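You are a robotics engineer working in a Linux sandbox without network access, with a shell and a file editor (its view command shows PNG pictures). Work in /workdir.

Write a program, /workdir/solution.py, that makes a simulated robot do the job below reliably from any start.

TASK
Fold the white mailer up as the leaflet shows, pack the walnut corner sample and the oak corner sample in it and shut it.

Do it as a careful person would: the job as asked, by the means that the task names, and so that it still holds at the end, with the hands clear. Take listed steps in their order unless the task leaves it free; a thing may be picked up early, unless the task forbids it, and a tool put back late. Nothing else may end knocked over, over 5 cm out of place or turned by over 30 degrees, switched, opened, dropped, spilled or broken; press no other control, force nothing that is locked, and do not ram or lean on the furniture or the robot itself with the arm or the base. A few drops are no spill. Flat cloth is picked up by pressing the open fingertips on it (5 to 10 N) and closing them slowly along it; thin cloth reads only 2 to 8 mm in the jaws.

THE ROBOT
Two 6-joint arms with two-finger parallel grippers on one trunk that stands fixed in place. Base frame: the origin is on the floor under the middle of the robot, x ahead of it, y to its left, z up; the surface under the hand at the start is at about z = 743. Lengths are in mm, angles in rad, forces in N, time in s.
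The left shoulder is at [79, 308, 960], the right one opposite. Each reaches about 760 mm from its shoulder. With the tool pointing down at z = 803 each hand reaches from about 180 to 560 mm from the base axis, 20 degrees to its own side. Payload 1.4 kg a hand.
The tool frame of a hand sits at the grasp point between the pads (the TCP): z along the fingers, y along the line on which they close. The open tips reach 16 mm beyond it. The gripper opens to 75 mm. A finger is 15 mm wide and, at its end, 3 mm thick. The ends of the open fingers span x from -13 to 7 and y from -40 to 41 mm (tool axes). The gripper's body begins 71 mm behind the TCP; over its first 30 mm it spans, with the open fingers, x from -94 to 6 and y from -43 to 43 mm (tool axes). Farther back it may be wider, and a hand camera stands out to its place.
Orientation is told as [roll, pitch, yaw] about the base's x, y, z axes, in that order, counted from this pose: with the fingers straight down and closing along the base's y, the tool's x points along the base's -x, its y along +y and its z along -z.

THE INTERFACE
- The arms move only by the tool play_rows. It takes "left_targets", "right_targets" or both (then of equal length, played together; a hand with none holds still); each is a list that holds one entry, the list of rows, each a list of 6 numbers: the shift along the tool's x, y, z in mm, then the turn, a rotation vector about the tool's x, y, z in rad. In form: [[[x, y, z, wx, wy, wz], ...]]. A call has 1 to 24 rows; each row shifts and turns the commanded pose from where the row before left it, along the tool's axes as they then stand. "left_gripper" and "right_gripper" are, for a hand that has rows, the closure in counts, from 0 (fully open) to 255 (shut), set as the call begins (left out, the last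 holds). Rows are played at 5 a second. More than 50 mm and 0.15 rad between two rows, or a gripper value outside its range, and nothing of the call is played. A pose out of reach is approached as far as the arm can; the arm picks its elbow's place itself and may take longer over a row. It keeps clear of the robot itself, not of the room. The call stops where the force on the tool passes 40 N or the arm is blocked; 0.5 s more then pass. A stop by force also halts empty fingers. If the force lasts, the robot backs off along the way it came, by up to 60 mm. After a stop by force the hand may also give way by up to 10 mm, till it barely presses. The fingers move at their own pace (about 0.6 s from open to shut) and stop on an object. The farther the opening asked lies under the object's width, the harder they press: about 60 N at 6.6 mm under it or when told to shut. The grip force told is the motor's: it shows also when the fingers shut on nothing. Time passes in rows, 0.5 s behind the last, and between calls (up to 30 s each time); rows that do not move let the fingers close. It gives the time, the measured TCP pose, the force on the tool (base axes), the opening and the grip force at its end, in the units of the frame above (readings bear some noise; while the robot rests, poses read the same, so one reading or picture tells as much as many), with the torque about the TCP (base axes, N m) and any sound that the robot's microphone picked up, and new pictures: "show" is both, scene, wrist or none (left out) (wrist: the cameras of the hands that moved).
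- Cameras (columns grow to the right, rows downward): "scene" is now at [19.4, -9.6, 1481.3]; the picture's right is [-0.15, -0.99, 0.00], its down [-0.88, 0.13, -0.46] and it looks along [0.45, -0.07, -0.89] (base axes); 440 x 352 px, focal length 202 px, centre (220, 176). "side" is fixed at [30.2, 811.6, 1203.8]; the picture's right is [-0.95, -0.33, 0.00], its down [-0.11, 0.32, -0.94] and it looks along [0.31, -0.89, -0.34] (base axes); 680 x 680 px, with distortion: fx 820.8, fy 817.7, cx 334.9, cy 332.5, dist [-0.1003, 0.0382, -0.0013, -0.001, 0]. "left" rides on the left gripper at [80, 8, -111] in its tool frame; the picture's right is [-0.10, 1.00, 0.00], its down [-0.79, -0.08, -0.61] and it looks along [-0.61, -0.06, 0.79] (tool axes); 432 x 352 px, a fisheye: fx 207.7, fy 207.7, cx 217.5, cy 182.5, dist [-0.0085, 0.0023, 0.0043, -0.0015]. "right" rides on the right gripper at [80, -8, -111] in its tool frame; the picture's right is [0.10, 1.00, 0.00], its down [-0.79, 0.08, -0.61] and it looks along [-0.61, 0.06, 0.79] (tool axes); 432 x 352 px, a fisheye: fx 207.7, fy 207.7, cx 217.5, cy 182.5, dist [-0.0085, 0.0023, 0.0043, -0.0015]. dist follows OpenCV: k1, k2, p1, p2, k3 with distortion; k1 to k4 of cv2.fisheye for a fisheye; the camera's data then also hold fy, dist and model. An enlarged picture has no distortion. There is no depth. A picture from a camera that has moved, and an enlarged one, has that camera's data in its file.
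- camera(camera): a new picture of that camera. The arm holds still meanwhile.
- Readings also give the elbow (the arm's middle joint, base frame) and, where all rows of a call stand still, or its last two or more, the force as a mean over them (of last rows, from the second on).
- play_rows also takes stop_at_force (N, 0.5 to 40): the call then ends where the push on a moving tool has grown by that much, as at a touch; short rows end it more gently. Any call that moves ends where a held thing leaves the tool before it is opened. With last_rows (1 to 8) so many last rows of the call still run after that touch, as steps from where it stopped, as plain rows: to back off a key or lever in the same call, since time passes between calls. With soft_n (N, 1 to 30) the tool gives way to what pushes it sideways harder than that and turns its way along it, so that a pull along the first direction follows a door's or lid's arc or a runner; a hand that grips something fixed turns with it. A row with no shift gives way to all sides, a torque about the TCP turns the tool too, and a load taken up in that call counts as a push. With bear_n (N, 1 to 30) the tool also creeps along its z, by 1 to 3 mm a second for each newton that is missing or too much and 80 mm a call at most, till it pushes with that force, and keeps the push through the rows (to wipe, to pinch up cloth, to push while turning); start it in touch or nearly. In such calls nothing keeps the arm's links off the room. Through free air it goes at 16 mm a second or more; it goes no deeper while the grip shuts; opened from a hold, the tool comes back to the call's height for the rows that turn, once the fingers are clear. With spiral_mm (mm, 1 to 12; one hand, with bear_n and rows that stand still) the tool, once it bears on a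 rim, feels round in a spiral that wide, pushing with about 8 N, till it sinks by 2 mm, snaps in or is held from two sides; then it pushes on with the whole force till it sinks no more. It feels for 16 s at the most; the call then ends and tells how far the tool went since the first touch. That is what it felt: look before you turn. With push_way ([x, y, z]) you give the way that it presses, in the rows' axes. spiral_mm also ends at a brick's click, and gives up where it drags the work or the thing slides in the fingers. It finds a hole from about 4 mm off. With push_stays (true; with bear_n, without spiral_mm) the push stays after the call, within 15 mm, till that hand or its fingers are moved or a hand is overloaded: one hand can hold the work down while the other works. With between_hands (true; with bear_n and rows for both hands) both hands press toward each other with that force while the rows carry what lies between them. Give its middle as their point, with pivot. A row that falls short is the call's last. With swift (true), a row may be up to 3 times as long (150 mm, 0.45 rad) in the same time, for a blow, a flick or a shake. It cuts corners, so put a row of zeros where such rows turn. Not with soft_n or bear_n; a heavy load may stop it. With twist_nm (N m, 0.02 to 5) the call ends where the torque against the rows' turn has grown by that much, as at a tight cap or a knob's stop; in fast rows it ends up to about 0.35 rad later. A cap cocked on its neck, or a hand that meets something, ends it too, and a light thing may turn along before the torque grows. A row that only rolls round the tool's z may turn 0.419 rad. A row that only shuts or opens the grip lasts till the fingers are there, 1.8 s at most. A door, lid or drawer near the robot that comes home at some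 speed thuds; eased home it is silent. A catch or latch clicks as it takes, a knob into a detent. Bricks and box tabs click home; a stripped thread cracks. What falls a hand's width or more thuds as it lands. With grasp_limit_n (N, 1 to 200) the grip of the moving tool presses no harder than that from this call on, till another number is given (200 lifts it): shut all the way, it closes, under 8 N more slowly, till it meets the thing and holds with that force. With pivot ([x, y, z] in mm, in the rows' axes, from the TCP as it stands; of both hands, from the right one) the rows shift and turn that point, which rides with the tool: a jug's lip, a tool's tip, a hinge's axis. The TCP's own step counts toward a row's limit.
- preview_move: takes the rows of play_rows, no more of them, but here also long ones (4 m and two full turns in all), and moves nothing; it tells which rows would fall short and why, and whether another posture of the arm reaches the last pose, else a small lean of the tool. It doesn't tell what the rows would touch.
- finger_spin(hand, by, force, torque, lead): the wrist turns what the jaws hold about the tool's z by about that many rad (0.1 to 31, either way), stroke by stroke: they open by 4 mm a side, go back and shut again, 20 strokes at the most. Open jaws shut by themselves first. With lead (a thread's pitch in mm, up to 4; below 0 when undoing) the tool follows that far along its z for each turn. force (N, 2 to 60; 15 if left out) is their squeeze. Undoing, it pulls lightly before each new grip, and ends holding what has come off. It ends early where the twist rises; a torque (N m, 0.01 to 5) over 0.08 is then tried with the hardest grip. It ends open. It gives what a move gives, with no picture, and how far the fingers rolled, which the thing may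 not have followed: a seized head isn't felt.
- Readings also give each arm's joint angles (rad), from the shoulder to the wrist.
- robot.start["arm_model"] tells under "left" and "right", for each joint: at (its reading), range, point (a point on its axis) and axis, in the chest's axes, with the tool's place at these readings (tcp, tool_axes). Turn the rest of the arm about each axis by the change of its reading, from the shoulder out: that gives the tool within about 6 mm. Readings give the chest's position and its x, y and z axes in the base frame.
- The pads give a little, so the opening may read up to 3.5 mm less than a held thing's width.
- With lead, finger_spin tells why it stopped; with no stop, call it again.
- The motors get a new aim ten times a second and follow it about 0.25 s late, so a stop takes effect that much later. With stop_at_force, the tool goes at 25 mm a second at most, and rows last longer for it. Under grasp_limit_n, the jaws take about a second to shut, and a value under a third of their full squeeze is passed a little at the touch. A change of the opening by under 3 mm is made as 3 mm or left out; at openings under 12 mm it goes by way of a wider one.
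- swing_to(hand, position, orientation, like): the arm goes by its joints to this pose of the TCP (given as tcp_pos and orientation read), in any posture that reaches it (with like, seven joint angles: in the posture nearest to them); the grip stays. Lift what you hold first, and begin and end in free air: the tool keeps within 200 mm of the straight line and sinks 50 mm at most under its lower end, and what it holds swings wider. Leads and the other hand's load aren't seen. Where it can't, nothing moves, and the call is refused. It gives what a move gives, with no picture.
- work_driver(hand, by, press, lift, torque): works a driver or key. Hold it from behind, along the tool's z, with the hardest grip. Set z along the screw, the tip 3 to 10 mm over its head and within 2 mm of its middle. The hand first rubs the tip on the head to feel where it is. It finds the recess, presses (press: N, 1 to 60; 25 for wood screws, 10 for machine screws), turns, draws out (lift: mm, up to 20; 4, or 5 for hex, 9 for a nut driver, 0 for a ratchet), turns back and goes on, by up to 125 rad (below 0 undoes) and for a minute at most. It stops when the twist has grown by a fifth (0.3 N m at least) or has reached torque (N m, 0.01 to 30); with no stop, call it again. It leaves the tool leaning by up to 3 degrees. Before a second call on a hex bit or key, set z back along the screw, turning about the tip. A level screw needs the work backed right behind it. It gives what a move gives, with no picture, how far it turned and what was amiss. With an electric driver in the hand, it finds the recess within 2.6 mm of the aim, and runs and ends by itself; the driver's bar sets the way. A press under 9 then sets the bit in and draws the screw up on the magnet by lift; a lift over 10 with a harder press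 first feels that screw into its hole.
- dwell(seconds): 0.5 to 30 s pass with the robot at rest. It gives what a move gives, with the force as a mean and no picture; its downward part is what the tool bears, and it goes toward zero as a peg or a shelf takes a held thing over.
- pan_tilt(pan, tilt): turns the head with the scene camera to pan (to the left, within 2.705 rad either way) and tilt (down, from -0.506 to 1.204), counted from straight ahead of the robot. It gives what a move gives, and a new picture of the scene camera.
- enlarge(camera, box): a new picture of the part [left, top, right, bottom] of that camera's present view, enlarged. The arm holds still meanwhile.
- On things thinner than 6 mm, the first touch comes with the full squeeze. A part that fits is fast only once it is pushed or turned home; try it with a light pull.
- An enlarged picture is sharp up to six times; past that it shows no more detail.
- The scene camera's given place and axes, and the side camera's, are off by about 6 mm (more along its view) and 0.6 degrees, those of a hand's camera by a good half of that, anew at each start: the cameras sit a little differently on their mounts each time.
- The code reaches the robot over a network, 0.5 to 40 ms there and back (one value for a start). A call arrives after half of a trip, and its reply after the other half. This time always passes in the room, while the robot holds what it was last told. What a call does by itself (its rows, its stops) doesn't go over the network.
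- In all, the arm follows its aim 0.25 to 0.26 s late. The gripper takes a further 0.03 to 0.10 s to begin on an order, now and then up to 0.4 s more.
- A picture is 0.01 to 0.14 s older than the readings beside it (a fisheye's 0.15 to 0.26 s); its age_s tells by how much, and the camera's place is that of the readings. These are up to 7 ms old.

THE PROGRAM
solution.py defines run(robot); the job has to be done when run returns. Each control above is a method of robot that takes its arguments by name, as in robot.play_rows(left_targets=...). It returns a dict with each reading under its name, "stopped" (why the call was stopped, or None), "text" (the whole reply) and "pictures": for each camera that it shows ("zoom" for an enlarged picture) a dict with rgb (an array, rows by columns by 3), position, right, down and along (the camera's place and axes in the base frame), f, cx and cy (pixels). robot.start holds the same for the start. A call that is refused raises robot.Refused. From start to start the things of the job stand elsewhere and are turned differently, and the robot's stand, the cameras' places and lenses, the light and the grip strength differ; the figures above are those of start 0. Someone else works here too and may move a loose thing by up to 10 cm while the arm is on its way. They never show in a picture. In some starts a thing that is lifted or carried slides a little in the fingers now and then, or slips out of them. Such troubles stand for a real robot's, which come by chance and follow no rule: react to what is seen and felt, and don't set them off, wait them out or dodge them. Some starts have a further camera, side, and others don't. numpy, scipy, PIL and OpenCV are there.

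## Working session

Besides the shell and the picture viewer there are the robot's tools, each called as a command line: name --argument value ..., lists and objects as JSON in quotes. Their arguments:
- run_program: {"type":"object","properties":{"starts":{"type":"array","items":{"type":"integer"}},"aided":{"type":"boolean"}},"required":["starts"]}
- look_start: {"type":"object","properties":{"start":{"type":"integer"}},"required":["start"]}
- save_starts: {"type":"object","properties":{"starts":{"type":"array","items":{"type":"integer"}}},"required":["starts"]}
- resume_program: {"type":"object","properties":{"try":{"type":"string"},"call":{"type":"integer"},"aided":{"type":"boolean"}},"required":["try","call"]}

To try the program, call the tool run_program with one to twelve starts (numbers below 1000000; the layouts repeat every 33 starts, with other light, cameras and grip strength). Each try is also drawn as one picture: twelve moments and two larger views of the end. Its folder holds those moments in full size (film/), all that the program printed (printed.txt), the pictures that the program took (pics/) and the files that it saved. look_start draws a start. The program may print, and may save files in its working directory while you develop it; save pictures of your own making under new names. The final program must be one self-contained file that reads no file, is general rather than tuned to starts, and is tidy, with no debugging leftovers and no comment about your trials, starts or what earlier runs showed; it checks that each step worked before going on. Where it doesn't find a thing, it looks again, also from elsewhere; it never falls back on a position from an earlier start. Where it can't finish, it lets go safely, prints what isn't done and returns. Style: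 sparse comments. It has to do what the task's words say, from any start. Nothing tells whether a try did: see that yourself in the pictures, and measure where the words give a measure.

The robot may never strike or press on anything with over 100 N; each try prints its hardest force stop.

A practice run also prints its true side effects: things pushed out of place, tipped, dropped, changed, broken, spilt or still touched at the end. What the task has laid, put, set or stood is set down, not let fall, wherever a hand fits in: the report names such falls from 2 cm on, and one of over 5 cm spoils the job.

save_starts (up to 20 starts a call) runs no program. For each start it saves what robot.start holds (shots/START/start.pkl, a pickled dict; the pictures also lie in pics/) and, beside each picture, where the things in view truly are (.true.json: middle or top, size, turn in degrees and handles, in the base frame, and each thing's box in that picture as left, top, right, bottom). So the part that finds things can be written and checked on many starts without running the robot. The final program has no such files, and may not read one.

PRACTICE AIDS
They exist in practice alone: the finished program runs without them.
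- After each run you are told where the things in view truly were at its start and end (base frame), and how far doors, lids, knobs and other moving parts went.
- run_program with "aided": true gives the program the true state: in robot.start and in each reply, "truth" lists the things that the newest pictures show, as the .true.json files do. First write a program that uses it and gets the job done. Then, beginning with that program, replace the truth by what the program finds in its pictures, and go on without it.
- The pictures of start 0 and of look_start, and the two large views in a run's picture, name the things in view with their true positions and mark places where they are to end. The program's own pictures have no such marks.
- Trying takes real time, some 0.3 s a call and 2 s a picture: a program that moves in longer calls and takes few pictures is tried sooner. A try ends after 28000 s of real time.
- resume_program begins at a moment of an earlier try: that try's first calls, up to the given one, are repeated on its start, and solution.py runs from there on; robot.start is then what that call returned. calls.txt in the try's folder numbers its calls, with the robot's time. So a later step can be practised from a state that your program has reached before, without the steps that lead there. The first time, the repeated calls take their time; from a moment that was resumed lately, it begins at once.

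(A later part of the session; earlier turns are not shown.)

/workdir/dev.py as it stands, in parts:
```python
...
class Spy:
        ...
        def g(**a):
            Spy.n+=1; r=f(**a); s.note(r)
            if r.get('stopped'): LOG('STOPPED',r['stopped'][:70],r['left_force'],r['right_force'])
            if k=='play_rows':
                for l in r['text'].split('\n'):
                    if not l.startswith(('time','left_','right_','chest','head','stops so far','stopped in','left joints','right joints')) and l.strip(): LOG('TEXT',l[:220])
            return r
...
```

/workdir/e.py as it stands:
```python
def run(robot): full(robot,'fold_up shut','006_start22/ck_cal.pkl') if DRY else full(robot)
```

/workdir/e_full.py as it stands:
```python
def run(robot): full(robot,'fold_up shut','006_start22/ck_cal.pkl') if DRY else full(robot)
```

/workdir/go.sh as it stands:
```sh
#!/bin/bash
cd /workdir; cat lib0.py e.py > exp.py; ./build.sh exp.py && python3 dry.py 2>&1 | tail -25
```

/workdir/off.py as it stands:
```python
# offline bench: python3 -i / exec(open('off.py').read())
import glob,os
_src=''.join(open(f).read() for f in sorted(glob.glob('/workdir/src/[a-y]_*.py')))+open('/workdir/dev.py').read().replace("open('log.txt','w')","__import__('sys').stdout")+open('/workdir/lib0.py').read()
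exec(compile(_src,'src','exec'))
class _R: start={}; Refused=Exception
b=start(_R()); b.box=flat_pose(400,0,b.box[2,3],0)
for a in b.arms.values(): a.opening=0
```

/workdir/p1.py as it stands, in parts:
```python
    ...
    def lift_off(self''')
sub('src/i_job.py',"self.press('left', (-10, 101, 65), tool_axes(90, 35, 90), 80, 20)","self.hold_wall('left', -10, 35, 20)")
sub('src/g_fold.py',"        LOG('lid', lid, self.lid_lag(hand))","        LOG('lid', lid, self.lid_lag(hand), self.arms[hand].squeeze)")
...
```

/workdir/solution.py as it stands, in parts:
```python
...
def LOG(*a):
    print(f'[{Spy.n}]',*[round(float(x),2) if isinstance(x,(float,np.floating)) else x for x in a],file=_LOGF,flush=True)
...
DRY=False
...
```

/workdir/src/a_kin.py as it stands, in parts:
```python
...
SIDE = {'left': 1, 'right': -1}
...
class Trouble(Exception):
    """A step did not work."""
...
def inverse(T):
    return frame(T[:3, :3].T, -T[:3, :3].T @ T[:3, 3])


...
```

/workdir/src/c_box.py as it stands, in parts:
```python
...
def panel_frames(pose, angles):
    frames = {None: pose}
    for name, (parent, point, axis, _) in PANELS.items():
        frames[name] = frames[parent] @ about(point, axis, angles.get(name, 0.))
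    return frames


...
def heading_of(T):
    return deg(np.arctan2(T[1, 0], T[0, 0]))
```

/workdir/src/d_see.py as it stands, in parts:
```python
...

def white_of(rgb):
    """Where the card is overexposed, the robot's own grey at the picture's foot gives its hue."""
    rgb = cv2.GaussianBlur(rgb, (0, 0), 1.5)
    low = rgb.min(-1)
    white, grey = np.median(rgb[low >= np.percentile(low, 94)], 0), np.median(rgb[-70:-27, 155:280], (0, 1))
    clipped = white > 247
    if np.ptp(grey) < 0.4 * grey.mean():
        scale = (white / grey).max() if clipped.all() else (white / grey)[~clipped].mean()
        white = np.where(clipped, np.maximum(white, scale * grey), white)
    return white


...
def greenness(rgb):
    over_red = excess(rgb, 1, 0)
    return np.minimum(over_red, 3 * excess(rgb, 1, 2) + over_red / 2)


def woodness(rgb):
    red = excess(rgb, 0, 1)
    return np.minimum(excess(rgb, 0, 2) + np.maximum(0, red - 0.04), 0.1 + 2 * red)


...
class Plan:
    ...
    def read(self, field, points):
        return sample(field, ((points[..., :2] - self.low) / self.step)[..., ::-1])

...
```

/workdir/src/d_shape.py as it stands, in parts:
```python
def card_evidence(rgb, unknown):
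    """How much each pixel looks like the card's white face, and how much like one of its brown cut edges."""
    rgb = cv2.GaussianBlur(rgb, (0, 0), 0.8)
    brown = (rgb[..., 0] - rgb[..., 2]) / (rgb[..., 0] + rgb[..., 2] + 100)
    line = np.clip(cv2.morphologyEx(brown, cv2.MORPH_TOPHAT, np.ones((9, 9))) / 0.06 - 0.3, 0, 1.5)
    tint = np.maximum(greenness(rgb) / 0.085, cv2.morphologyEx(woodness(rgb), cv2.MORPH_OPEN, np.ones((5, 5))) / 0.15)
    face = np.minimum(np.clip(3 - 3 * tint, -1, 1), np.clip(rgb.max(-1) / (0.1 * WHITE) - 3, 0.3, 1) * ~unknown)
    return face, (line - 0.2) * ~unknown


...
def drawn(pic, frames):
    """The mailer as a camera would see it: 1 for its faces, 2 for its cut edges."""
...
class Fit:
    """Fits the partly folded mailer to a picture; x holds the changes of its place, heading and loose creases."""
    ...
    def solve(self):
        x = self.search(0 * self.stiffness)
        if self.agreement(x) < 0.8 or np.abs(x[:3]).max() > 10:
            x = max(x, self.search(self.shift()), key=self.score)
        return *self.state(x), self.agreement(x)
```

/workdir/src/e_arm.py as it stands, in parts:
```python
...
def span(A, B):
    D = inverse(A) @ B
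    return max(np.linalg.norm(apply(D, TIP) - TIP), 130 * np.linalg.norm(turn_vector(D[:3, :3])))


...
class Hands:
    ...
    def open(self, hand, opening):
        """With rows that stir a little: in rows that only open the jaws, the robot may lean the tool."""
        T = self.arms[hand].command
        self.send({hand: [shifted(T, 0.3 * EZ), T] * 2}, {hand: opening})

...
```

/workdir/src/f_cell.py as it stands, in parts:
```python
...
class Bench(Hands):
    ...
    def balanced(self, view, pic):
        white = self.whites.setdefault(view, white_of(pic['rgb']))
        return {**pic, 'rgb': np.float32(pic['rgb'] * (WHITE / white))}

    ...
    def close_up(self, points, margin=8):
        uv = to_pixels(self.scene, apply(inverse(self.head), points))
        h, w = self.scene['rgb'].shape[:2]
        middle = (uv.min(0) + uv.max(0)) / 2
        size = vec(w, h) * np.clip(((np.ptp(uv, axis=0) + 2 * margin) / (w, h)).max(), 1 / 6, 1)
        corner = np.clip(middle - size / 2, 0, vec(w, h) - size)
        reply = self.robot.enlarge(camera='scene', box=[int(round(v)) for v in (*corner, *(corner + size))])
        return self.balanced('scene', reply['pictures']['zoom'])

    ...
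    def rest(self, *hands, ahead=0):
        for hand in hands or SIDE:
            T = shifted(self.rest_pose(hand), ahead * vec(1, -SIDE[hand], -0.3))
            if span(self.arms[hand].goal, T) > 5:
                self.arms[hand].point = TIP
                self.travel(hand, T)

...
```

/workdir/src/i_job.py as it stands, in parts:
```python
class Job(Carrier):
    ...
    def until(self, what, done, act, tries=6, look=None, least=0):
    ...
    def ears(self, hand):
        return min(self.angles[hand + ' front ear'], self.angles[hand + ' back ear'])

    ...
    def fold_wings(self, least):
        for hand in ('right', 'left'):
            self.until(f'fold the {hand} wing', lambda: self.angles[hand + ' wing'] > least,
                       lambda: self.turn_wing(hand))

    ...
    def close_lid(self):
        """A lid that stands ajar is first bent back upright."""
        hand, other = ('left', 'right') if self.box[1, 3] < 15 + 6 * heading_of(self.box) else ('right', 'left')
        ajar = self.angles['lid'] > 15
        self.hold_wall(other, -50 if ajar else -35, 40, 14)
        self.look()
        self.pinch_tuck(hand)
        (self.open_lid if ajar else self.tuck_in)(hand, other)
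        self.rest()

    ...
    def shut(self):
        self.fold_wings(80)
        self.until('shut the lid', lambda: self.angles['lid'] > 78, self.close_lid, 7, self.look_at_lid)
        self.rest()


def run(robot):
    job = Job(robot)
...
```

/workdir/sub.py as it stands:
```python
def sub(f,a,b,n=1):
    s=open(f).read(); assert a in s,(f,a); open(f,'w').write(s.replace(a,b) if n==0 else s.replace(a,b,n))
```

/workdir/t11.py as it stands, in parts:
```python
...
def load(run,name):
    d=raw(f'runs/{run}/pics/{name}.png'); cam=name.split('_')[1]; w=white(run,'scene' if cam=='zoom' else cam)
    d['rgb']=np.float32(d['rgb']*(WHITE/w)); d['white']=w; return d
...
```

View /workdir/m.png

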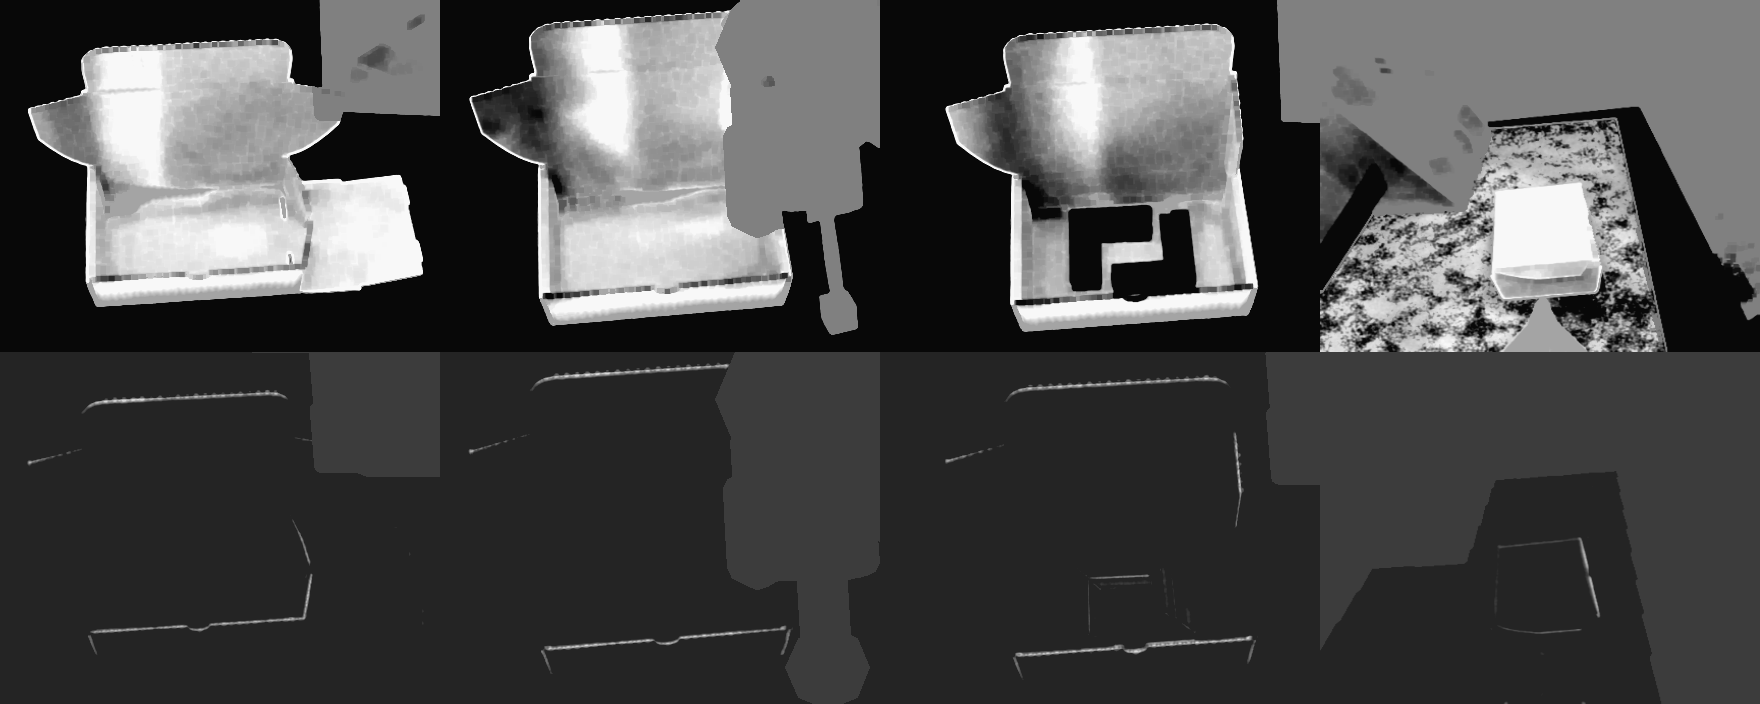

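```bash
cd /workdir && nproc && cat > t18.py <<'E'
exec(open('off.py').read())
import pickle,glob,sys
np.set_printoptions(precision=2)
for r in sorted(glob.glob('runs/160_start*')):
    cks=sorted(glob.glob(r+'/ck_[0-9]*.pkl'),key=lambda f:int(f.split('_')[-1][:-4]))
    n,d=pickle.load(open(cks[-1],'rb'))
    fits=sorted(glob.glob(r+'/fit_*.pkl'))
    out=[]
    for f in (fits[0],fits[-2],fits[-1]):
        e=pickle.load(open(f,'rb')); pose,ang=e['found']
        dr=drawn(e['pic'],panel_frames(inverse(e['camera'])@pose,ang))
        m=cv2.erode(np.uint8(dr>0),np.ones((9,9)))>0; m&=~e['unknown']
        px=np.float32(e['pic']['rgb'][m]); b_=px.mean(1); c=np.median(px[b_>np.percentile(b_,70)],0); out.append(c)
    print(r[-3:],{k:np.round(v) for k,v in d['whites'].items()},'|',*out)
E
python3 t18.py
```

```text
2
331 {'scene': array([225., 215., 192.]), 'left': array([209., 193., 174.]), 'right': array([286., 267., 230.]), 'lid': array([201., 186., 163.])} | [176. 175. 175.] [182. 181. 180.] [205. 204. 204.]
333 {'scene': array([227., 219., 204.]), 'left': array([227., 234., 218.]), 'right': array([204., 213., 191.]), 'lid': array([176., 174., 170.])} | [166. 165. 167.] [166. 165. 167.] [206. 206. 205.]
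337 {'scene': array([245., 242., 236.]), 'left': array([280., 267., 255.]), 'right': array([299., 264., 223.]), 'lid': array([254., 245., 231.])} | [199. 188. 182.] [200. 189. 183.] [200. 205. 207.]
341 {'scene': array([303., 285., 252.]), 'left': array([242., 241., 239.]), 'right': array([222., 230., 220.]), 'lid': array([255., 298., 218.])} | [168. 179. 184.] [168. 179. 187.] [200. 171. 205.]
349 {'scene': array([197., 182., 157.]), 'left': array([220., 198., 179.]), 'right': array([277., 282., 255.]), 'lid': array([189., 171., 149.])} | [175. 173. 177.] [180. 179. 182.] [207. 207. 208.]
350 {'scene': array([193., 188., 157.]), 'left': array([219., 210., 174.]), 'right': array([221., 197., 171.]), 'lid': array([215., 203., 168.])} | [173. 174. 173.] [176. 177. 177.] [204. 206. 207.]
352 {'scene': array([272., 260., 252.]), 'left': array([290., 272., 254.]), 'right': array([215., 234., 209.]), 'lid': array([228., 223., 209.])} | [181. 179. 173.] [186. 183. 178.] [207. 206. 206.]
354 {'scene': array([230., 204., 179.]), 'left': array([190., 169., 153.]), 'right': array([230., 231., 196.]), 'lid': array([181., 167., 155.])} | [160. 162. 165.] [161. 163. 167.] [206. 207. 207.]
355 {'scene': array([223., 232., 206.]), 'left': array([233., 232., 205.]), 'right': array([216., 211., 187.]), 'lid': array([218., 215., 184.])} | [185. 180. 177.] [189. 184. 182.] [203. 203. 206.]
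356 {'scene': array([245., 246., 259.]), 'left': array([238., 234., 220.]), 'right': array([222., 213., 212.]), 'lid': array([194., 196., 195.])} | [177. 178. 168.] [181. 181. 173.] [205. 205. 206.]
358 {'scene': array([227., 211., 196.]), 'left': array([208., 214., 213.]), 'right': array([237., 242., 238.]), 'lid': array([186., 175., 165.])} | [177. 177. 175.] [182. 182. 180.] [206. 205. 207.]
361 {'scene': array([232., 238., 228.]), 'left': array([290., 270., 254.]), 'right': array([247., 258., 255.]), 'lid': array([254., 308., 234.])} | [194. 174. 164.] [197. 177. 166.] [200. 165. 205.]
```

```bash
cd /workdir && ls -d runs/1[3-6]*_start* | while read d; do ls $d/fit_*.pkl >/dev/null 2>&1 && echo $d; done | sed 's/_start.*//' | uniq -c; cat > t19.py <<'E'
exec(open('off.py').read())
import pickle,glob,sys
np.set_printoptions(precision=2)
for r in sorted(glob.glob('runs/160_start*')+glob.glob('runs/14[0-6]_start*')):
    fits=sorted(glob.glob(r+'/fit_*.pkl'))
    if len(fits)<20: continue
    W=[];G=[];O=[]
    for f in fits[:-1]:
        e=pickle.load(open(f,'rb')); pose,ang=e['found']; ang={**ang,**e['fresh']}
        if 'pack' in e['stage'] or 'shut' in e['stage']: continue
        dr=drawn(e['pic'],panel_frames(inverse(e['camera'])@pose,ang))
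        rgb=cv2.GaussianBlur(np.float32(e['pic']['rgb']),(0,0),.8)
        w=cv2.morphologyEx(woodness(rgb),cv2.MORPH_OPEN,np.ones((5,5))); g=greenness(rgb)
        m=(cv2.erode(np.uint8(dr>0),np.ones((11,11)))>0)&~e['unknown']
        o=(cv2.dilate(np.uint8(dr>0),np.ones((11,11)))==0)&~e['unknown']&(g<0.085)
        W.append(np.percentile(w[m],97)); G.append(np.percentile(g[m],97)); O.append([(o&(w<.15)).sum(),(o&(w>.15)&(w<.25)).sum(),(o&(w>.25)).sum()])
    print(r[5:],'wood %.2f %.2f green %.2f %.2f'%(np.median(W),max(W),np.median(G),max(G)),np.max(O,0))
E
python3 t19.py
```

```text
      1 runs/130
      1 runs/131
      1 runs/132
      1 runs/133
      8 runs/134
      1 runs/137
      8 runs/138
      1 runs/139
      1 runs/140
      1 runs/141
      1 runs/145
     12 runs/146
      2 runs/148
      1 runs/150
      1 runs/151
      1 runs/152
      1 runs/153
      1 runs/154
     12 runs/160
146_start45 wood 0.06 0.10 green 0.01 0.02 [ 733  104 1779]
146_start46 wood 0.02 0.08 green 0.01 0.05 [354   0   0]
146_start50 wood 0.05 0.10 green 0.00 0.03 [980   0   0]
146_start53 wood 0.04 0.09 green 0.02 0.02 [535   0   0]
146_start55 wood 0.04 0.08 green 0.01 0.01 [765   0   0]
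146_start57 wood 0.01 0.05 green 0.02 0.03 [913   0   0]
146_start59 wood 0.04 0.08 green 0.01 0.02 [956   0   0]
146_start61 wood 0.07 0.09 green 0.03 0.04 [721   0   0]
146_start62 wood 0.04 0.06 green 0.00 0.01 [1641    0    0]
146_start63 wood 0.08 0.11 green -0.01 0.03 [375   0   0]
146_start64 wood 0.03 0.06 green 0.01 0.02 [ 509   56 1009]
146_start65 wood 0.04 0.07 green 0.01 0.02 [1252    0    0]
160_start331 wood 0.04 0.08 green 0.01 0.01 [668   0   0]
160_start333 wood 0.02 0.05 green -0.00 -0.00 [1135    0    0]
160_start337 wood 0.10 0.13 green -0.02 0.01 [495   5   0]
160_start341 wood 0.05 0.09 green 0.03 0.05 [831   0   0]
160_start349 wood 0.03 0.06 green 0.01 0.03 [822   0   0]
160_start350 wood 0.04 0.08 green 0.01 0.03 [786   0   0]
160_start352 wood 0.07 0.11 green -0.00 0.01 [1096    0    0]
160_start354 wood 0.03 0.07 green 0.01 0.01 [615   0   0]
160_start355 wood 0.06 0.09 green -0.01 0.03 [471   0   0]
160_start356 wood 0.06 0.10 green 0.01 0.03 [639   0   0]
160_start358 wood 0.03 0.08 green 0.01 0.09 [1192    0    0]
160_start361 wood 0.15 0.19 green -0.05 -0.03 [ 835 1526  964]
```

```bash
cd /workdir && ls runs/160_start361/pics | head -12; cat > t20.py <<'E'
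exec(open('off.py').read())
import glob
np.set_printoptions(precision=2)
ims=[]
for s in (361,337,356,355):
    fs=sorted(glob.glob(f'runs/160_start{s}/pics/*_scene.png'))[:3]+sorted(glob.glob(f'runs/160_start{s}/pics/*_zoom.png'))[:1]
    row=[]
    for f in fs:
        rgb=cv2.imread(f)[...,::-1].copy(); bl=cv2.GaussianBlur(rgb,(0,0),1.5); low=bl.min(-1)
        g=np.median(bl[-70:-27,155:280],(0,1))
        print(f[-28:],white_of(rgb),np.median(bl[low>=np.percentile(low,94)],0),'grey',g,g/g[1],'max',np.percentile(bl.reshape(-1,3),99.9,0))
        row.append(cv2.resize(rgb,(440,352)))
    ims.append(np.hstack(row))
cv2.imwrite('m.png',np.vstack(ims[:2])[...,::-1])
E
python3 t20.py
```

```text
000_left.json
000_left.png
000_right.json
000_right.png
000_scene.json
000_scene.png
000_side.json
000_side.png
001_scene.json
001_scene.png
005_scene.json
005_scene.png
_start361/pics/000_scene.png [232. 238. 228.] [232. 238. 228.] grey [77. 68. 60.] [1.13 1.   0.88] max [237.   243.   236.12]
_start361/pics/001_scene.png [232. 238. 228.] [232. 238. 228.] grey [77. 68. 60.] [1.13 1.   0.88] max [238. 242. 236.]
_start361/pics/005_scene.png [232. 240. 226.] [232. 240. 226.] grey [77. 70. 65.] [1.1  1.   0.93] max [241. 246. 236.]
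0_start361/pics/008_zoom.png [232. 217. 197.] [232. 217. 197.] grey [223. 204. 183.] [1.09 1.   0.9 ] max [233. 221. 201.]
_start337/pics/000_scene.png [245. 241. 236.] [245. 241. 236.] grey [76. 67. 61.] [1.13 1.   0.91] max [251. 249. 248.]
_start337/pics/001_scene.png [245. 242. 236.] [245. 242. 236.] grey [76. 67. 61.] [1.13 1.   0.91] max [251. 249. 248.]
_start337/pics/004_scene.png [245. 242. 234.] [245. 242. 234.] grey [68. 62. 59.] [1.1  1.   0.95] max [250. 248. 247.]
0_start337/pics/007_zoom.png [245. 230. 217.] [245. 230. 217.] grey [236. 219. 201.] [1.08 1.   0.92] max [246. 234. 222.]
_start356/pics/000_scene.png [243. 245. 247.] [243. 245. 247.] grey [82. 83. 87.] [0.99 1.   1.05] max [255. 255. 255.]
_start356/pics/001_scene.png [245.  246.  258.9] [245. 246. 248.] grey [82. 83. 87.] [0.99 1.   1.05] max [255. 255. 255.]
_start356/pics/005_scene.png [239. 240. 243.] [239. 240. 243.] grey [86. 86. 91.] [1.   1.   1.06] max [252. 253. 255.]
0_start356/pics/008_zoom.png [222. 223. 223.] [222. 223. 223.] grey [186. 187. 186.] [0.99 1.   0.99] max [225.   226.12 227.  ]
_start355/pics/000_scene.png [223. 232. 206.] [223. 232. 206.] grey [74. 67. 52.] [1.1  1.   0.78] max [251. 255. 254.]
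_start355/pics/001_scene.png [223. 232. 206.] [223. 232. 206.] grey [74. 67. 52.] [1.1  1.   0.78] max [251. 255. 254.]
_start355/pics/004_scene.png [225. 233. 208.] [225. 233. 208.] grey [70. 70. 62.] [1.   1.   0.89] max [246. 255. 251.]
0_start355/pics/007_zoom.png [207. 209. 183.] [207. 209. 183.] grey [172. 163. 140.] [1.06 1.   0.86] max [213. 216. 187.]
```

View /workdir/m.png

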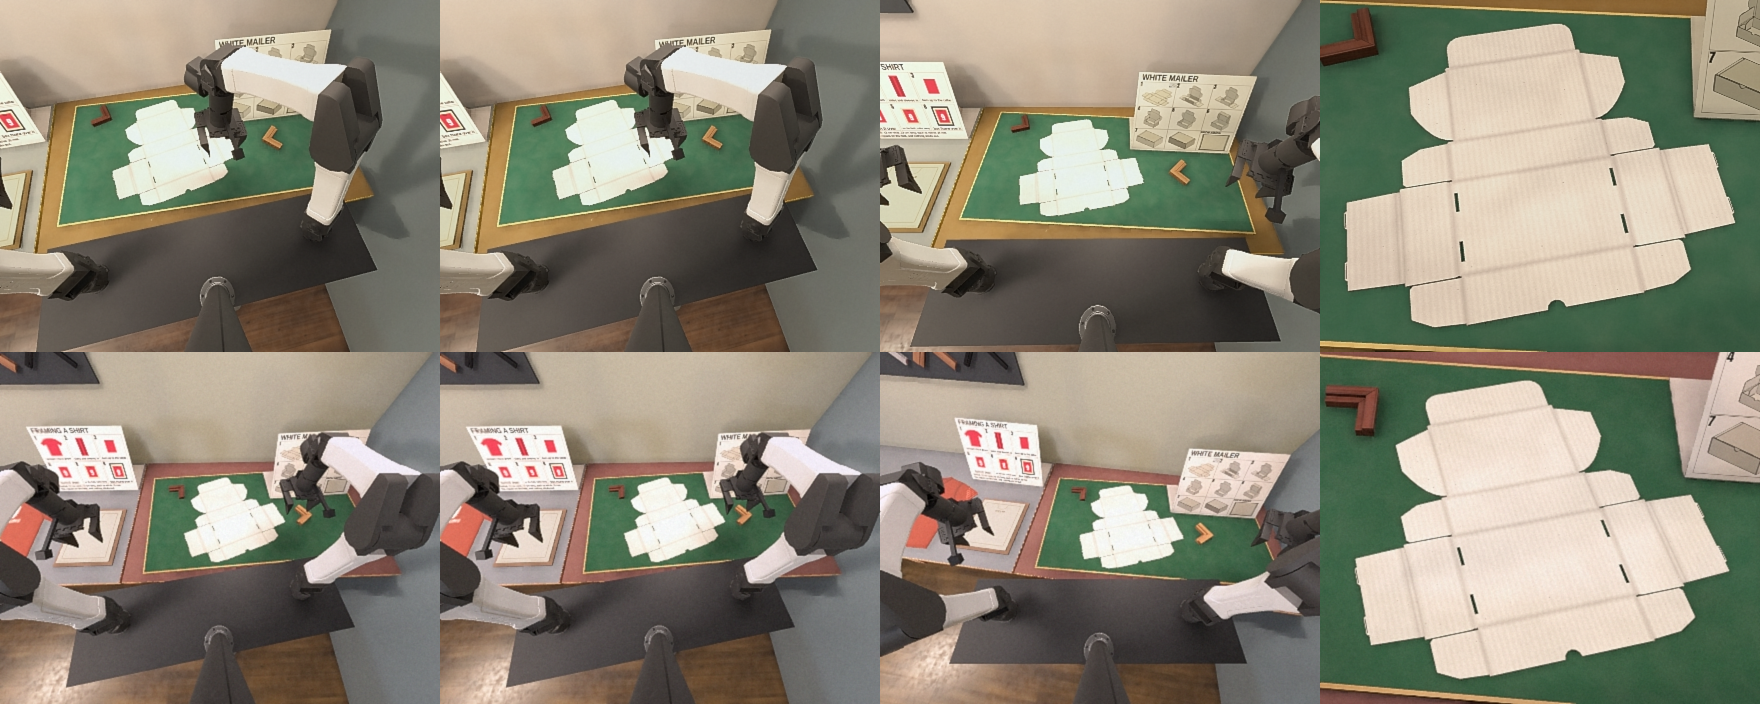

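```bash
cd /workdir && python3 - <<'E'
from sub import sub
sub('src/d_see.py','''def white_of(rgb):
    """Where the card is overexposed, the robot's own grey at the picture's foot gives its hue."""''','''def white_of(rgb, whole=True):
    """Where the card is overexposed, the robot's own grey at the foot of a whole picture gives its hue."""''')
sub('src/d_see.py','    if np.ptp(grey) < 0.4 * grey.mean():','    if whole and np.ptp(grey) < 0.4 * grey.mean():')
sub('src/f_cell.py',"white_of(pic['rgb']))","white_of(pic['rgb'], view in ('scene', *SIDE)))")
sub('src/f_cell.py',"return self.balanced('scene', reply['pictures']['zoom'])","return self.balanced('close-up', reply['pictures']['zoom'])")
sub('src/d_shape.py',"np.ones((5, 5))) / 0.15)","np.ones((5, 5))) / 0.22)")
E
grep -h "look" runs/160_start*/log.txt runs/146*/log.txt | grep -c . ; for r in runs/160_start* runs/146_start*; do grep " look " $r/log.txt | tail -2 | tr '\n' ' '; echo; done; sed -n 30,75p src/d_see.py
```

```text
860
[664] look (3,-1,-1) q82 lid=64 tuck=9 [667] look (-3,0,-1) q96 lid=86 tuck=83 
[723] look (1,-2,-1) q84 Lwing=74 [726] look (-4,-1,-0) q95 tuck=82 !Lwing=91 !tuck=88 
[685] look (2,4,0) q84 Rwing=68 [688] look (-3,-2,-0) q92 lid=85 tuck=81 !lid=92 !tuck=88 
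[747] look (1,0,0) q85 lid=86 Lwing=70 Rwing=69 !Lwing=89 [750] look (-1,2,0) q34 lid=29 tuck=66 !lid=91 !Lwing=89 !tuck=88 
[780] look (1,-2,0) q85 lid=87 Lwing=67 !Lwing=91 [783] look (-4,1,-0) q94 tuck=81 !Lwing=91 !tuck=88 
[663] look (1,1,0) q79 lid=61 tuck=18 [666] look (-2,-1,-0) q95 lid=86 tuck=81 !tuck=88 
[736] look (2,-1,-0) q83 lid=87 Lwing=68 !Lwing=89 [739] look (-2,0,-0) q94 tuck=81 !Lwing=89 !lid=92 !tuck=88 
[724] look (1,-0,-0) q88 Lwing=69 !Lwing=90 [727] look (-2,-0,-0) q94 lid=85 tuck=82 !lid=92 !Lwing=90 !tuck=88 
[740] look (4,0,1) q87 lid=86 Lwing=66 Rwing=73 !Lwing=91 [743] look (-3,0,-0) q95 tuck=82 !Lwing=91 !tuck=88 !Rwing=89 
[758] look (1,-0,-0) q82 lid=86 Lwing=68 Rwing=71 !Rwing=91 [761] look (-2,0,-0) q94 !Lwing=89 
[746] look (-1,-0,-0) q75 lid=87 Lwing=69 !Lwing=89 [749] look (-3,0,-0) q94 tuck=83 !Lwing=89 
[725] look (1,1,-0) q85 Lwing=-17 !Lwing=-26 [728] look (-1,3,1) q42 lid=57 tuck=68 !Lwing=-26 !lid=89 !tuck=91 
[699] look (0,3,0) q85 lid=87 Lwing=68 !Lwing=90 [702] look (-1,0,-0) q94 tuck=82 !lid=91 !Lwing=90 !tuck=88 
[729] look (1,2,-0) q82 Rwing=69 [732] look (-3,-0,-0) q93 lid=85 tuck=81 !Rwing=91 !lid=92 !tuck=88 
[792] look (5,-1,-1) q76 lid=64 tuck=6 [795] look (-4,0,-0) q94 lid=87 tuck=80 !tuck=89 
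[635] look (0,-0,-0) q82 lid=62 tuck=11 [638] look (-2,-1,-0) q93 lid=85 tuck=81 !lid=92 !tuck=88 
[720] look (-1,0,-0) q83 Lwing=68 !Lwing=90 [723] look (-4,-0,-0) q93 lid=85 tuck=83 !Lwing=90 !lid=91 
[709] look (2,4,-0) q84 lid=87 Lwing=69 !Lwing=90 [712] look (-2,1,-0) q95 tuck=82 !lid=92 !Lwing=90 !tuck=88 
[737] look (1,-1,-1) q86 lid=87 Lwing=67 Rwing=72 !Rwing=91 [740] look (-2,0,-0) q94 tuck=81 !lid=91 !Lwing=89 !tuck=88 
[719] look (0,2,0) q82 Lwing=68 !Lwing=89 [722] look (-2,1,-1) q94 tuck=80 !Lwing=89 !tuck=88 
[710] look (0,0,-0) q87 lid=87 Lwing=65 Rwing=72 !Lwing=90 [713] look (-1,3,-0) q88 lid=84 tuck=82 !Lwing=90 !lid=92 !tuck=88 
[707] look (5,3,1) q81 lid=86 Lwing=68 Rwing=71 !Lwing=89 [710] look (-2,-1,-0) q94 tuck=82 !Lwing=89 !lid=92 !tuck=88 
[713] look (4,2,-0) q84 lid=86 Lwing=67 Rwing=72 !Rwing=91 [716] look (-2,-0,-0) q94 tuck=82 !Lwing=89 !lid=92 !tuck=88 !Rwing=91 
[709] look (-0,4,0) q84 Rwing=68 !Rwing=91 [712] look (-2,-2,-0) q95 lid=86 !Rwing=91 
    red = excess(rgb, 0, 1)
    return np.minimum(excess(rgb, 0, 2) + np.maximum(0, red - 0.04), 0.1 + 2 * red)


def in_picture(pic, uv, margin=3):
    h, w = pic['rgb'].shape[:2]
    ok = (uv[..., 0] > margin) & (uv[..., 0] < w - 1 - margin) & (uv[..., 1] > margin) & (uv[..., 1] < h - 1 - margin)
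    if pic.get('model') == 'fisheye':
        ok &= np.hypot(uv[..., 0] - w / 2, uv[..., 1] - h / 2) < 0.5 * w - margin
    return ok


class Plan:
    """A grid on the level; rows follow x and columns y."""

    def __init__(self, middle=(550, 0), half=(550, 950), step=5.):
        self.low, self.step = vec(*middle[:2]) - half, step
        self.shape = tuple(int(2 * h / step) for h in half)
        self.places = self.low + step * np.stack(np.indices(self.shape), -1)

    def laid(self, image, pic, camera, z):
        """An image that belongs to a picture, laid onto the level plane at z."""
        uv = to_pixels(pic, apply(inverse(camera), np.dstack([self.places, np.full(self.shape, z)])))
        return sample(image.astype(np.float32), uv) * in_picture(pic, uv, 0)

    def filled(self, outlines):
        mask = np.zeros(self.shape, np.uint8)
        for outline in outlines:
            corners = np.round(16 * (outline[:, :2] - self.low) / self.step)
            cv2.fillPoly(mask, [corners[:, ::-1].astype(np.int32)], 1, shift=4)
        return mask

    def distance(self, mask):
        """From the mask's border; below 0 within it."""
        out, within = (cv2.distanceTransform(np.uint8(m), cv2.DIST_L2, 5) for m in (mask == 0, mask != 0))
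        return np.clip(out - within, -400, 400) * self.step

    def read(self, field, points):
        return sample(field, ((points[..., :2] - self.low) / self.step)[..., ::-1])

    def match(self, evidence, outlines, border, turn_step, z):
        """The pose at which the outlines cover evidence above 0 and are bordered by evidence below 0."""
        middle = np.concatenate(outlines).mean(0)
        radius = np.linalg.norm(np.concatenate(outlines) - middle, axis=1).max()
        patch = Plan((0, 0), [self.step * (int((radius + border) / self.step) + 0.5)] * 2, self.step)
        turns, scores = [turn(EZ * rad(a)) for a in range(0, 360, turn_step)], []
```

```bash
cd /workdir && python3 - <<'E'
from sub import sub
sub('src/i_job.py','''        hand, other = ('left', 'right') if self.box[1, 3] < 15 + 6 * heading_of(self.box) else ('right', 'left')
        ajar = self.angles['lid'] > 15
''','''        ajar = self.angles['lid'] > 15
        if not ajar:
            self.fold_wings(80)
        hand, other = ('left', 'right') if self.box[1, 3] < 15 + 6 * heading_of(self.box) else ('right', 'left')
''')
sub('src/i_job.py','''        self.fold_wings(80)
        self.until('shut the lid', lambda: self.angles['lid'] > 78, self.close_lid, 7, self.look_at_lid)
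        self.rest()
''','''        self.until('shut the lid', lambda: self.angles['lid'] > 78, self.close_lid, 7, self.look_at_lid)
        self.rest()
        if min(self.angles['left wing'], self.angles['right wing']) < 45:
            raise Trouble('a wing of the lid is outside the mailer')
''')
E
cat > t21.py <<'E'
exec(open('off.py').read())
import pickle,glob,sys
np.set_printoptions(precision=2)
short=lambda k:k.replace('left ','L').replace('right ','R').replace('front ear','fe').replace('back ear','be')
for s in sys.argv[1:]:
    r=f'runs/160_start{s}'
    cks=sorted(glob.glob(r+'/ck_[0-9]*.pkl'),key=lambda f:int(f.split('_')[-1][:-4]))
    n,d=pickle.load(open(cks[-1],'rb'))
    zs=sorted(glob.glob(r+'/pics/*_zoom.png'))
    w=white_of(cv2.imread(zs[0])[...,::-1].copy(),False); wl=white_of(cv2.imread(zs[-1])[...,::-1].copy(),False)
    fits=sorted(glob.glob(r+'/fit_*.pkl')); qs=[]
    for f in fits:
        e=pickle.load(open(f,'rb'))
        g=d['whites']['lid']/wl if f==fits[-1] else d['whites']['scene']/w
        pic={**e['pic'],'rgb':np.float32(e['pic']['rgb']*g)}
        pose,ang=e['prior']
        fixed=[k for k in ang if k not in('lid','tuck')] if f==fits[-1] else e['locked']
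        P,A,q=Fit(pic,e['camera'],e['unknown'],pose,ang,fixed).solve(); qs.append(int(100*q))
        old=[f"{short(k)}={e['found'][1][k]:.0f}/{v:.0f}" for k,v in e['fresh'].items() if abs(v-e['found'][1][k])>8]
        new=[f"{short(k)}={A[k]:.0f}/{v:.0f}" for k,v in e['fresh'].items() if abs(v-A[k])>8]
        if old or new or span(P,e['found'][0])>2: print(s,f[-8:-4],'%.1f'%span(P,e['found'][0]),'old',*old,'| new',*new)
    print(s,qs,flush=True)
E
(python3 t21.py 361 341 > o1.txt 2>&1 & python3 t21.py 337 356 > o2.txt 2>&1; wait); cat o1.txt o2.txt
```

```text
361 0303 0.6 old Lwing=7/19 | new Lwing=7/19
361 0312 0.7 old Lbe=60/-1 | new
361 0320 0.8 old Lbe=60/-1 | new
361 0408 0.7 old Rbe=74/98 | new Rbe=73/98
361 0414 0.8 old Rfe=92/116 Rbe=74/123 Lfe=80/90 Lbe=81/90 | new Rfe=101/116 Rbe=74/123 Lfe=80/90 Lbe=80/90
361 0501 0.6 old Lwing=89/-2 | new
361 0555 1.0 old Lwing=90/-2 | new
361 0586 0.5 old Lwing=89/-2 | new
361 0674 0.5 old Lwing=89/-2 | new
361 0697 0.7 old Lwing=92/-1 | new Lwing=94/-1
361 0725 0.2 old Lwing=-17/-26 | new Lwing=-18/-26
361 0728 3.1 old Lwing=-17/-26 lid=57/89 tuck=68/91 | new Lwing=-17/-26 tuck=82/91
361 [94, 94, 94, 94, 94, 93, 93, 97, 95, 94, 94, 93, 93, 94, 94, 94, 94, 94, 95, 93, 89, 89, 91, 90, 89, 88, 85, 87, 85, 85, 85, 86, 86, 82, 83, 93]
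341 0328 0.5 old | new Lwing=11/20
341 0434 0.5 old Rbe=75/99 | new Rbe=77/99
341 0440 0.5 old Rfe=103/111 Rbe=75/120 | new Rfe=95/111 Rbe=75/120
341 0747 0.9 old Lwing=70/89 | new Lwing=69/89
341 0750 2.6 old lid=29/91 Lwing=70/89 tuck=66/88 | new Lwing=70/89
341 [93, 93, 93, 94, 94, 93, 93, 96, 95, 93, 91, 91, 92, 92, 93, 93, 92, 91, 93, 90, 89, 87, 88, 87, 86, 84, 83, 79, 78, 79, 77, 78, 79, 82, 83, 93]
337 0293 0.5 old Lwing=10/20 | new Lwing=11/20
337 0396 0.5 old Rbe=87/96 | new Rbe=75/96
337 0402 0.4 old Rbe=87/119 Lfe=80/89 | new Rbe=87/119
337 0431 0.4 old Rbe=87/74 | new Rbe=87/74
337 0474 0.4 old | new Rfe=81/90
337 0685 0.9 old | new Lwing=69/89
337 [94, 94, 94, 94, 94, 93, 94, 96, 94, 94, 94, 92, 93, 93, 93, 93, 93, 94, 94, 93, 92, 91, 90, 91, 88, 84, 85, 83, 83, 82, 83, 85, 79, 85, 93]
356 0351 0.1 old | new Lwing=12/20
356 0458 0.1 old Rbe=74/97 | new Rbe=75/97
356 0464 0.0 old Lfe=75/89 Rbe=74/117 | new Lfe=75/89 Rbe=74/117
356 0498 0.1 old Rfe=108/74 | new
356 0758 0.1 old Rwing=71/91 | new Rwing=71/91
356 0761 0.0 old Lwing=68/89 | new Lwing=68/89
356 [95, 94, 95, 95, 95, 95, 93, 90, 91, 94, 94, 95, 95, 95, 95, 96, 94, 95, 94, 93, 95, 94, 91, 91, 91, 91, 89, 85, 88, 86, 85, 83, 84, 86, 83, 82, 93]
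```

```bash
cd /workdir && cp e_full.py e.py && ./go.sh 2>&1 | tail -3 && python3 final.py && cp solution.py final_161.py && wc solution.py && grep -c "LOG\|DRY\|pickle" solution.py
```

```text
CMD slab 21 left ['run:2633', 'full:2613', 'fold_up:2341', 'until:2120', 'attempt:2105', 'lock_left:2297', 'roll_side:1567']
TIGHT ['close_lid:2378', 'pinch_tuck:1675', 'pinch:1477'] left relax [-2. -4.  1.] gap 266 [ 85.  73. 222.]
dry ok
unused attrs set()
undefined set()
2360 lines; 0 long
  2359  13724 113731 solution.py
0
```

run_program --starts '[396,399,400,403,406,410,413,417,419,421,423,427]'

```text
start 396: the program ran to its end; ended at 1265 s after 763 calls; force stops 1, the hardest at 40 N; side effects: none; picture: runs/161_start396/film.png
truly, at the start (base frame, mm): white mailer middle [316.0, -66.0, 741.0], turned -81.0 degrees; walnut corner sample middle [552.0, 163.0, 749.0], turned -167.0 degrees; white mailer inside top [320.0, -66.0, 742.0], turned -81.0 degrees; oak corner sample middle [503.0, -417.0, 749.0], turned 8.0 degrees; white mailer right wall top middle [343.0, -239.0, 741.0], turned to -0.0 degrees (shut 90.0, open 0.0); white mailer right outer wall middle [338.0, -205.0, 741.0], turned to 0.0 degrees (shut 90.0, open 0.0); white mailer right inner wall middle [348.0, -273.0, 741.0], turned to -0.0 degrees (shut 90.0, open 0.0); white mailer right back ear middle [433.0, -185.0, 741.0], turned to 0.0 degrees (shut 90.0, open 0.0); packing work board middle [445.0, -148.0, 735.0], turned -81.0 degrees; white mailer right front ear middle [241.0, -214.0, 741.0], turned to -0.0 degrees (shut 90.0, open 0.0); white mailer right lid wing middle [529.0, -156.0, 741.0], turned to 0.0 degrees (shut 90.0, open 0.0); white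 mailer back wall middle [413.0, -51.0, 741.0], turned to 0.0 degrees (shut 90.0, open 0.0); shirt mount middle [265.0, 592.0, 738.0], turned -84.0 degrees; white mailer front wall middle [220.0, -81.0, 741.0], turned to 0.0 degrees (shut 90.0, open 0.0); white mailer lid middle [509.0, -37.0, 741.0], turned to -0.0 degrees (shut 90.0, open 0.0); white mailer left inner wall middle [285.0, 140.0, 741.0], turned to -0.0 degrees (shut 90.0, open 0.0)
truly, at the end (base frame, mm): white mailer middle [385.0, 7.0, 741.0], turned -90.0 degrees; walnut corner sample middle [392.0, 31.0, 752.0], turned -90.0 degrees; white mailer inside top [389.0, 7.0, 742.0], turned -90.0 degrees; oak corner sample middle [395.0, -11.0, 752.0], turned 91.0 degrees; shirt mount middle [265.0, 592.0, 738.0], turned -84.0 degrees; white mailer left wall top middle [385.0, 112.0, 804.0], turned to 92.8 degrees (shut 90.0, open 0.0); white mailer left front ear middle [348.0, 112.0, 771.0], turned to 89.6 degrees (shut 90.0, open 0.0); white mailer left outer wall middle [385.0, 115.0, 772.0], turned to 89.6 degrees (shut 90.0, open 0.0); white mailer left lid wing middle [385.0, 104.0, 778.0], turned to 89.1 degrees (shut 90.0, open 0.0); white mailer left inner wall middle [385.0, 108.0, 772.0], turned to 86.6 degrees (shut 90.0, open 0.0); white mailer left back ear middle [421.0, 112.0, 771.0], turned to 89.6 degrees (shut 90.0, open 0.0)
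truly, parts that move: white mailer right wall top turns from 90 (shut) to 0 (open) degrees: -0 at the start, -0 to 98.7 on the way, 92.7 at the end; white mailer right outer wall turns from 90 (shut) to 0 (open) degrees: 0 at the start, -0.1 to 90.5 on the way, 89.6 at the end; white mailer right inner wall turns from 90 (shut) to 0 (open) degrees: -0 at the start, -0.1 to 112.6 on the way, 86.7 at the end; white mailer right back ear turns from 90 (shut) to 0 (open) degrees: 0 at the start, -7.6 to 160.6 on the way, 89.6 at the end; white mailer right front ear turns from 90 (shut) to 0 (open) degrees: -0 at the start, -6.7 to 163.6 on the way, 89.6 at the end; white mailer right lid wing turns from 90 (shut) to 0 (open) degrees: 0 at the start, 0 to 172 on the way, 94.8 at the end; white mailer back wall turns from 90 (shut) to 0 (open) degrees: 0 at the start, 0 to 91.2 on the way, 90.6 at the end; white mailer front wall turns from 90 (shut) to 0 (open) degrees: 0 at the start, 0 to 138.1 on the way, 89.3 at the end
The mailer is folded up and shut, with both samples in it.

start 399: the program ran to its end; ended at 1196 s after 695 calls; force stops 1, the hardest at 40 N; side effects: none; picture: runs/161_start399/film.png
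truly, at the start (base frame, mm): white mailer middle [444.0, -123.0, 744.0], turned -95.0 degrees; walnut corner sample middle [709.0, 222.0, 752.0], turned -22.0 degrees; white mailer inside top [448.0, -124.0, 745.0], turned -95.0 degrees; oak corner sample middle [451.0, -505.0, 752.0], turned -139.0 degrees; white mailer right front ear middle [336.0, -249.0, 744.0], turned to -0.0 degrees (shut 90.0, open 0.0); white mailer right outer wall middle [431.0, -263.0, 744.0], turned to 0.0 degrees (shut 90.0, open 0.0); white mailer front wall middle [347.0, -115.0, 744.0], turned to 0.0 degrees (shut 90.0, open 0.0); white mailer right wall top middle [428.0, -298.0, 744.0], turned to -0.0 degrees (shut 90.0, open 0.0); white mailer right inner wall middle [425.0, -332.0, 744.0], turned to -0.0 degrees (shut 90.0, open 0.0); shirt mount middle [562.0, 532.0, 741.0], turned -101.0 degrees; white mailer right back ear middle [528.0, -266.0, 744.0], turned to 0.0 degrees (shut 90.0, open 0.0); packing work board middle [550.0, -233.0, 738.0], turned -95.0 degrees; white mailer back wall middle [542.0, -132.0, 744.0], turned to 0.0 degrees (shut 90.0, open 0.0); white mailer left front ear middle [360.0, 20.0, 744.0], turned to -0.0 degrees (shut 90.0, open 0.0); white mailer left outer wall middle [457.0, 16.0, 744.0], turned to 0.0 degrees (shut 90.0, open 0.0); white mailer right lid wing middle [628.0, -261.0, 744.0], turned to 0.0 degrees (shut 90.0, open 0.0)
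truly, at the end (base frame, mm): white mailer middle [437.0, -55.0, 744.0], turned -88.0 degrees; walnut corner sample middle [443.0, -79.0, 755.0], turned 1.0 degrees; white mailer inside top [441.0, -55.0, 745.0], turned -88.0 degrees; oak corner sample middle [445.0, -34.0, 755.0], turned -179.0 degrees; white mailer left wall top middle [434.0, 50.0, 806.0], turned to 92.6 degrees (shut 90.0, open 0.0); shirt mount middle [562.0, 532.0, 741.0], turned -101.0 degrees; white mailer left front ear middle [397.0, 49.0, 774.0], turned to 89.6 degrees (shut 90.0, open 0.0); white mailer left outer wall middle [434.0, 54.0, 775.0], turned to 89.6 degrees (shut 90.0, open 0.0); white mailer left inner wall middle [435.0, 47.0, 775.0], turned to 86.8 degrees (shut 90.0, open 0.0); white mailer left lid wing middle [435.0, 42.0, 781.0], turned to 89.8 degrees (shut 90.0, open 0.0); white mailer left back ear middle [471.0, 51.0, 774.0], turned to 89.6 degrees (shut 90.0, open 0.0)
truly, parts that move: white mailer right front ear turns from 90 (shut) to 0 (open) degrees: -0 at the start, -5.3 to 152.7 on the way, 89.6 at the end; white mailer right outer wall turns from 90 (shut) to 0 (open) degrees: 0 at the start, -0.1 to 90.5 on the way, 89.6 at the end; white mailer front wall turns from 90 (shut) to 0 (open) degrees: 0 at the start, 0 to 137.4 on the way, 89.2 at the end; white mailer right wall top turns from 90 (shut) to 0 (open) degrees: -0 at the start, -0 to 99.7 on the way, 92.7 at the end; white mailer right inner wall turns from 90 (shut) to 0 (open) degrees: -0 at the start, -0.1 to 113 on the way, 86.6 at the end; white mailer right back ear turns from 90 (shut) to 0 (open) degrees: 0 at the start, -6.8 to 166.9 on the way, 89.6 at the end; white mailer back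 wall turns from 90 (shut) to 0 (open) degrees: 0 at the start, 0 to 91.2 on the way, 90.5 at the end; white mailer left front ear turns from 90 (shut) to 0 (open) degrees: -0 at the start, -5.3 to 116.1 on the way, 89.6 at the end
The mailer is folded up and shut, with both samples in it.

start 400: the program ran to its end; ended at 1174 s after 699 calls; force stops 0; side effects: none; picture: runs/161_start400/film.png
truly, at the start (base frame, mm): white mailer middle [352.0, -75.0, 743.0], turned -107.0 degrees; walnut corner sample middle [695.0, 169.0, 751.0], turned -17.0 degrees; white mailer inside top [356.0, -76.0, 744.0], turned -107.0 degrees; oak corner sample middle [309.0, -437.0, 751.0], turned 110.0 degrees; mailer leaflet middle [503.0, -546.0, 874.0], turned -107.0 degrees; shirt mount middle [521.0, 585.0, 740.0], turned -104.0 degrees; white mailer right inner wall middle [290.0, -275.0, 743.0], turned to -0.0 degrees (shut 90.0, open 0.0); white mailer right wall top middle [300.0, -242.0, 743.0], turned to -0.0 degrees (shut 90.0, open 0.0); white mailer left inner wall middle [415.0, 124.0, 743.0], turned to -0.0 degrees (shut 90.0, open 0.0); white mailer right back ear middle [405.0, -233.0, 743.0], turned to 0.0 degrees (shut 90.0, open 0.0); white mailer right outer wall middle [311.0, -209.0, 743.0], turned to 0.0 degrees (shut 90.0, open 0.0); white mailer left wall top middle [404.0, 92.0, 743.0], turned to -0.0 degrees (shut 90.0, open 0.0); white mailer left front ear middle [300.0, 82.0, 743.0], turned to -0.0 degrees (shut 90.0, open 0.0); white mailer left outer wall middle [394.0, 58.0, 743.0], turned to 0.0 degrees (shut 90.0, open 0.0); white mailer right lid wing middle [504.0, -249.0, 743.0], turned to 0.0 degrees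 (shut 90.0, open 0.0); white mailer right front ear middle [220.0, -175.0, 743.0], turned to -0.0 degrees (shut 90.0, open 0.0)
truly, at the end (base frame, mm): white mailer middle [379.0, 4.0, 743.0], turned -92.0 degrees; walnut corner sample middle [386.0, 27.0, 754.0], turned -90.0 degrees; white mailer inside top [383.0, 4.0, 744.0], turned -92.0 degrees; oak corner sample middle [387.0, -19.0, 754.0], turned 88.0 degrees; mailer leaflet middle [503.0, -546.0, 874.0], turned -107.0 degrees; white mailer left wall top middle [382.0, 109.0, 806.0], turned to 92.7 degrees (shut 90.0, open 0.0); white mailer left front ear middle [345.0, 110.0, 773.0], turned to 89.6 degrees (shut 90.0, open 0.0); white mailer left outer wall middle [382.0, 112.0, 774.0], turned to 89.6 degrees (shut 90.0, open 0.0); white mailer left inner wall middle [382.0, 105.0, 774.0], turned to 86.7 degrees (shut 90.0, open 0.0); white mailer left lid wing middle [382.0, 101.0, 780.0], turned to 89.3 degrees (shut 90.0, open 0.0); white mailer left back ear middle [418.0, 108.0, 773.0], turned to 89.6 degrees (shut 90.0, open 0.0); shirt mount middle [521.0, 585.0, 740.0], turned -104.0 degrees; packing work board middle [432.0, -205.0, 737.0], turned -107.0 degrees; white mailer front wall middle [312.0, 6.0, 774.0], turned to 89.2 degrees (shut 90.0, open 0.0); white mailer tuck flap middle [315.0, 6.0, 773.0], turned to 88.1 degrees (shut 90.0, open 0.0); white mailer lid middle [380.0, 4.0, 803.0], turned to 91.5 degrees (shut 90.0, open 0.0)
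truly, parts that move: white mailer right inner wall turns from 90 (shut) to 0 (open) degrees: -0 at the start, -0 to 113.2 on the way, 89 at the end; white mailer right wall top turns from 90 (shut) to 0 (open) degrees: -0 at the start, -0 to 99.5 on the way, 90.3 at the end; white mailer left inner wall turns from 90 (shut) to 0 (open) degrees: -0 at the start, -0 to 110.8 on the way, 86.7 at the end; white mailer right back ear turns from 90 (shut) to 0 (open) degrees: 0 at the start, -9.9 to 161.5 on the way, 89.6 at the end; white mailer right outer wall turns from 90 (shut) to 0 (open) degrees: 0 at the start, -0.1 to 90.5 on the way, 89.6 at the end; white mailer left wall top turns from 90 (shut) to 0 (open) degrees: -0 at the start, -0 to 99.3 on the way, 92.7 at the end; white mailer left front ear turns from 90 (shut) to 0 (open) degrees: -0 at the start, -6.5 to 115.3 on the way, 89.6 at the end; white mailer left outer wall turns from 90 (shut) to 0 (open) degrees: 0 at the start, -0.1 to 90.5 on the way, 89.6 at the end
The mailer is folded up and shut, with both samples in it.

start 403: the program ran to its end; ended at 1250 s after 731 calls; force stops 0; side effects: none; picture: runs/161_start403/film.png
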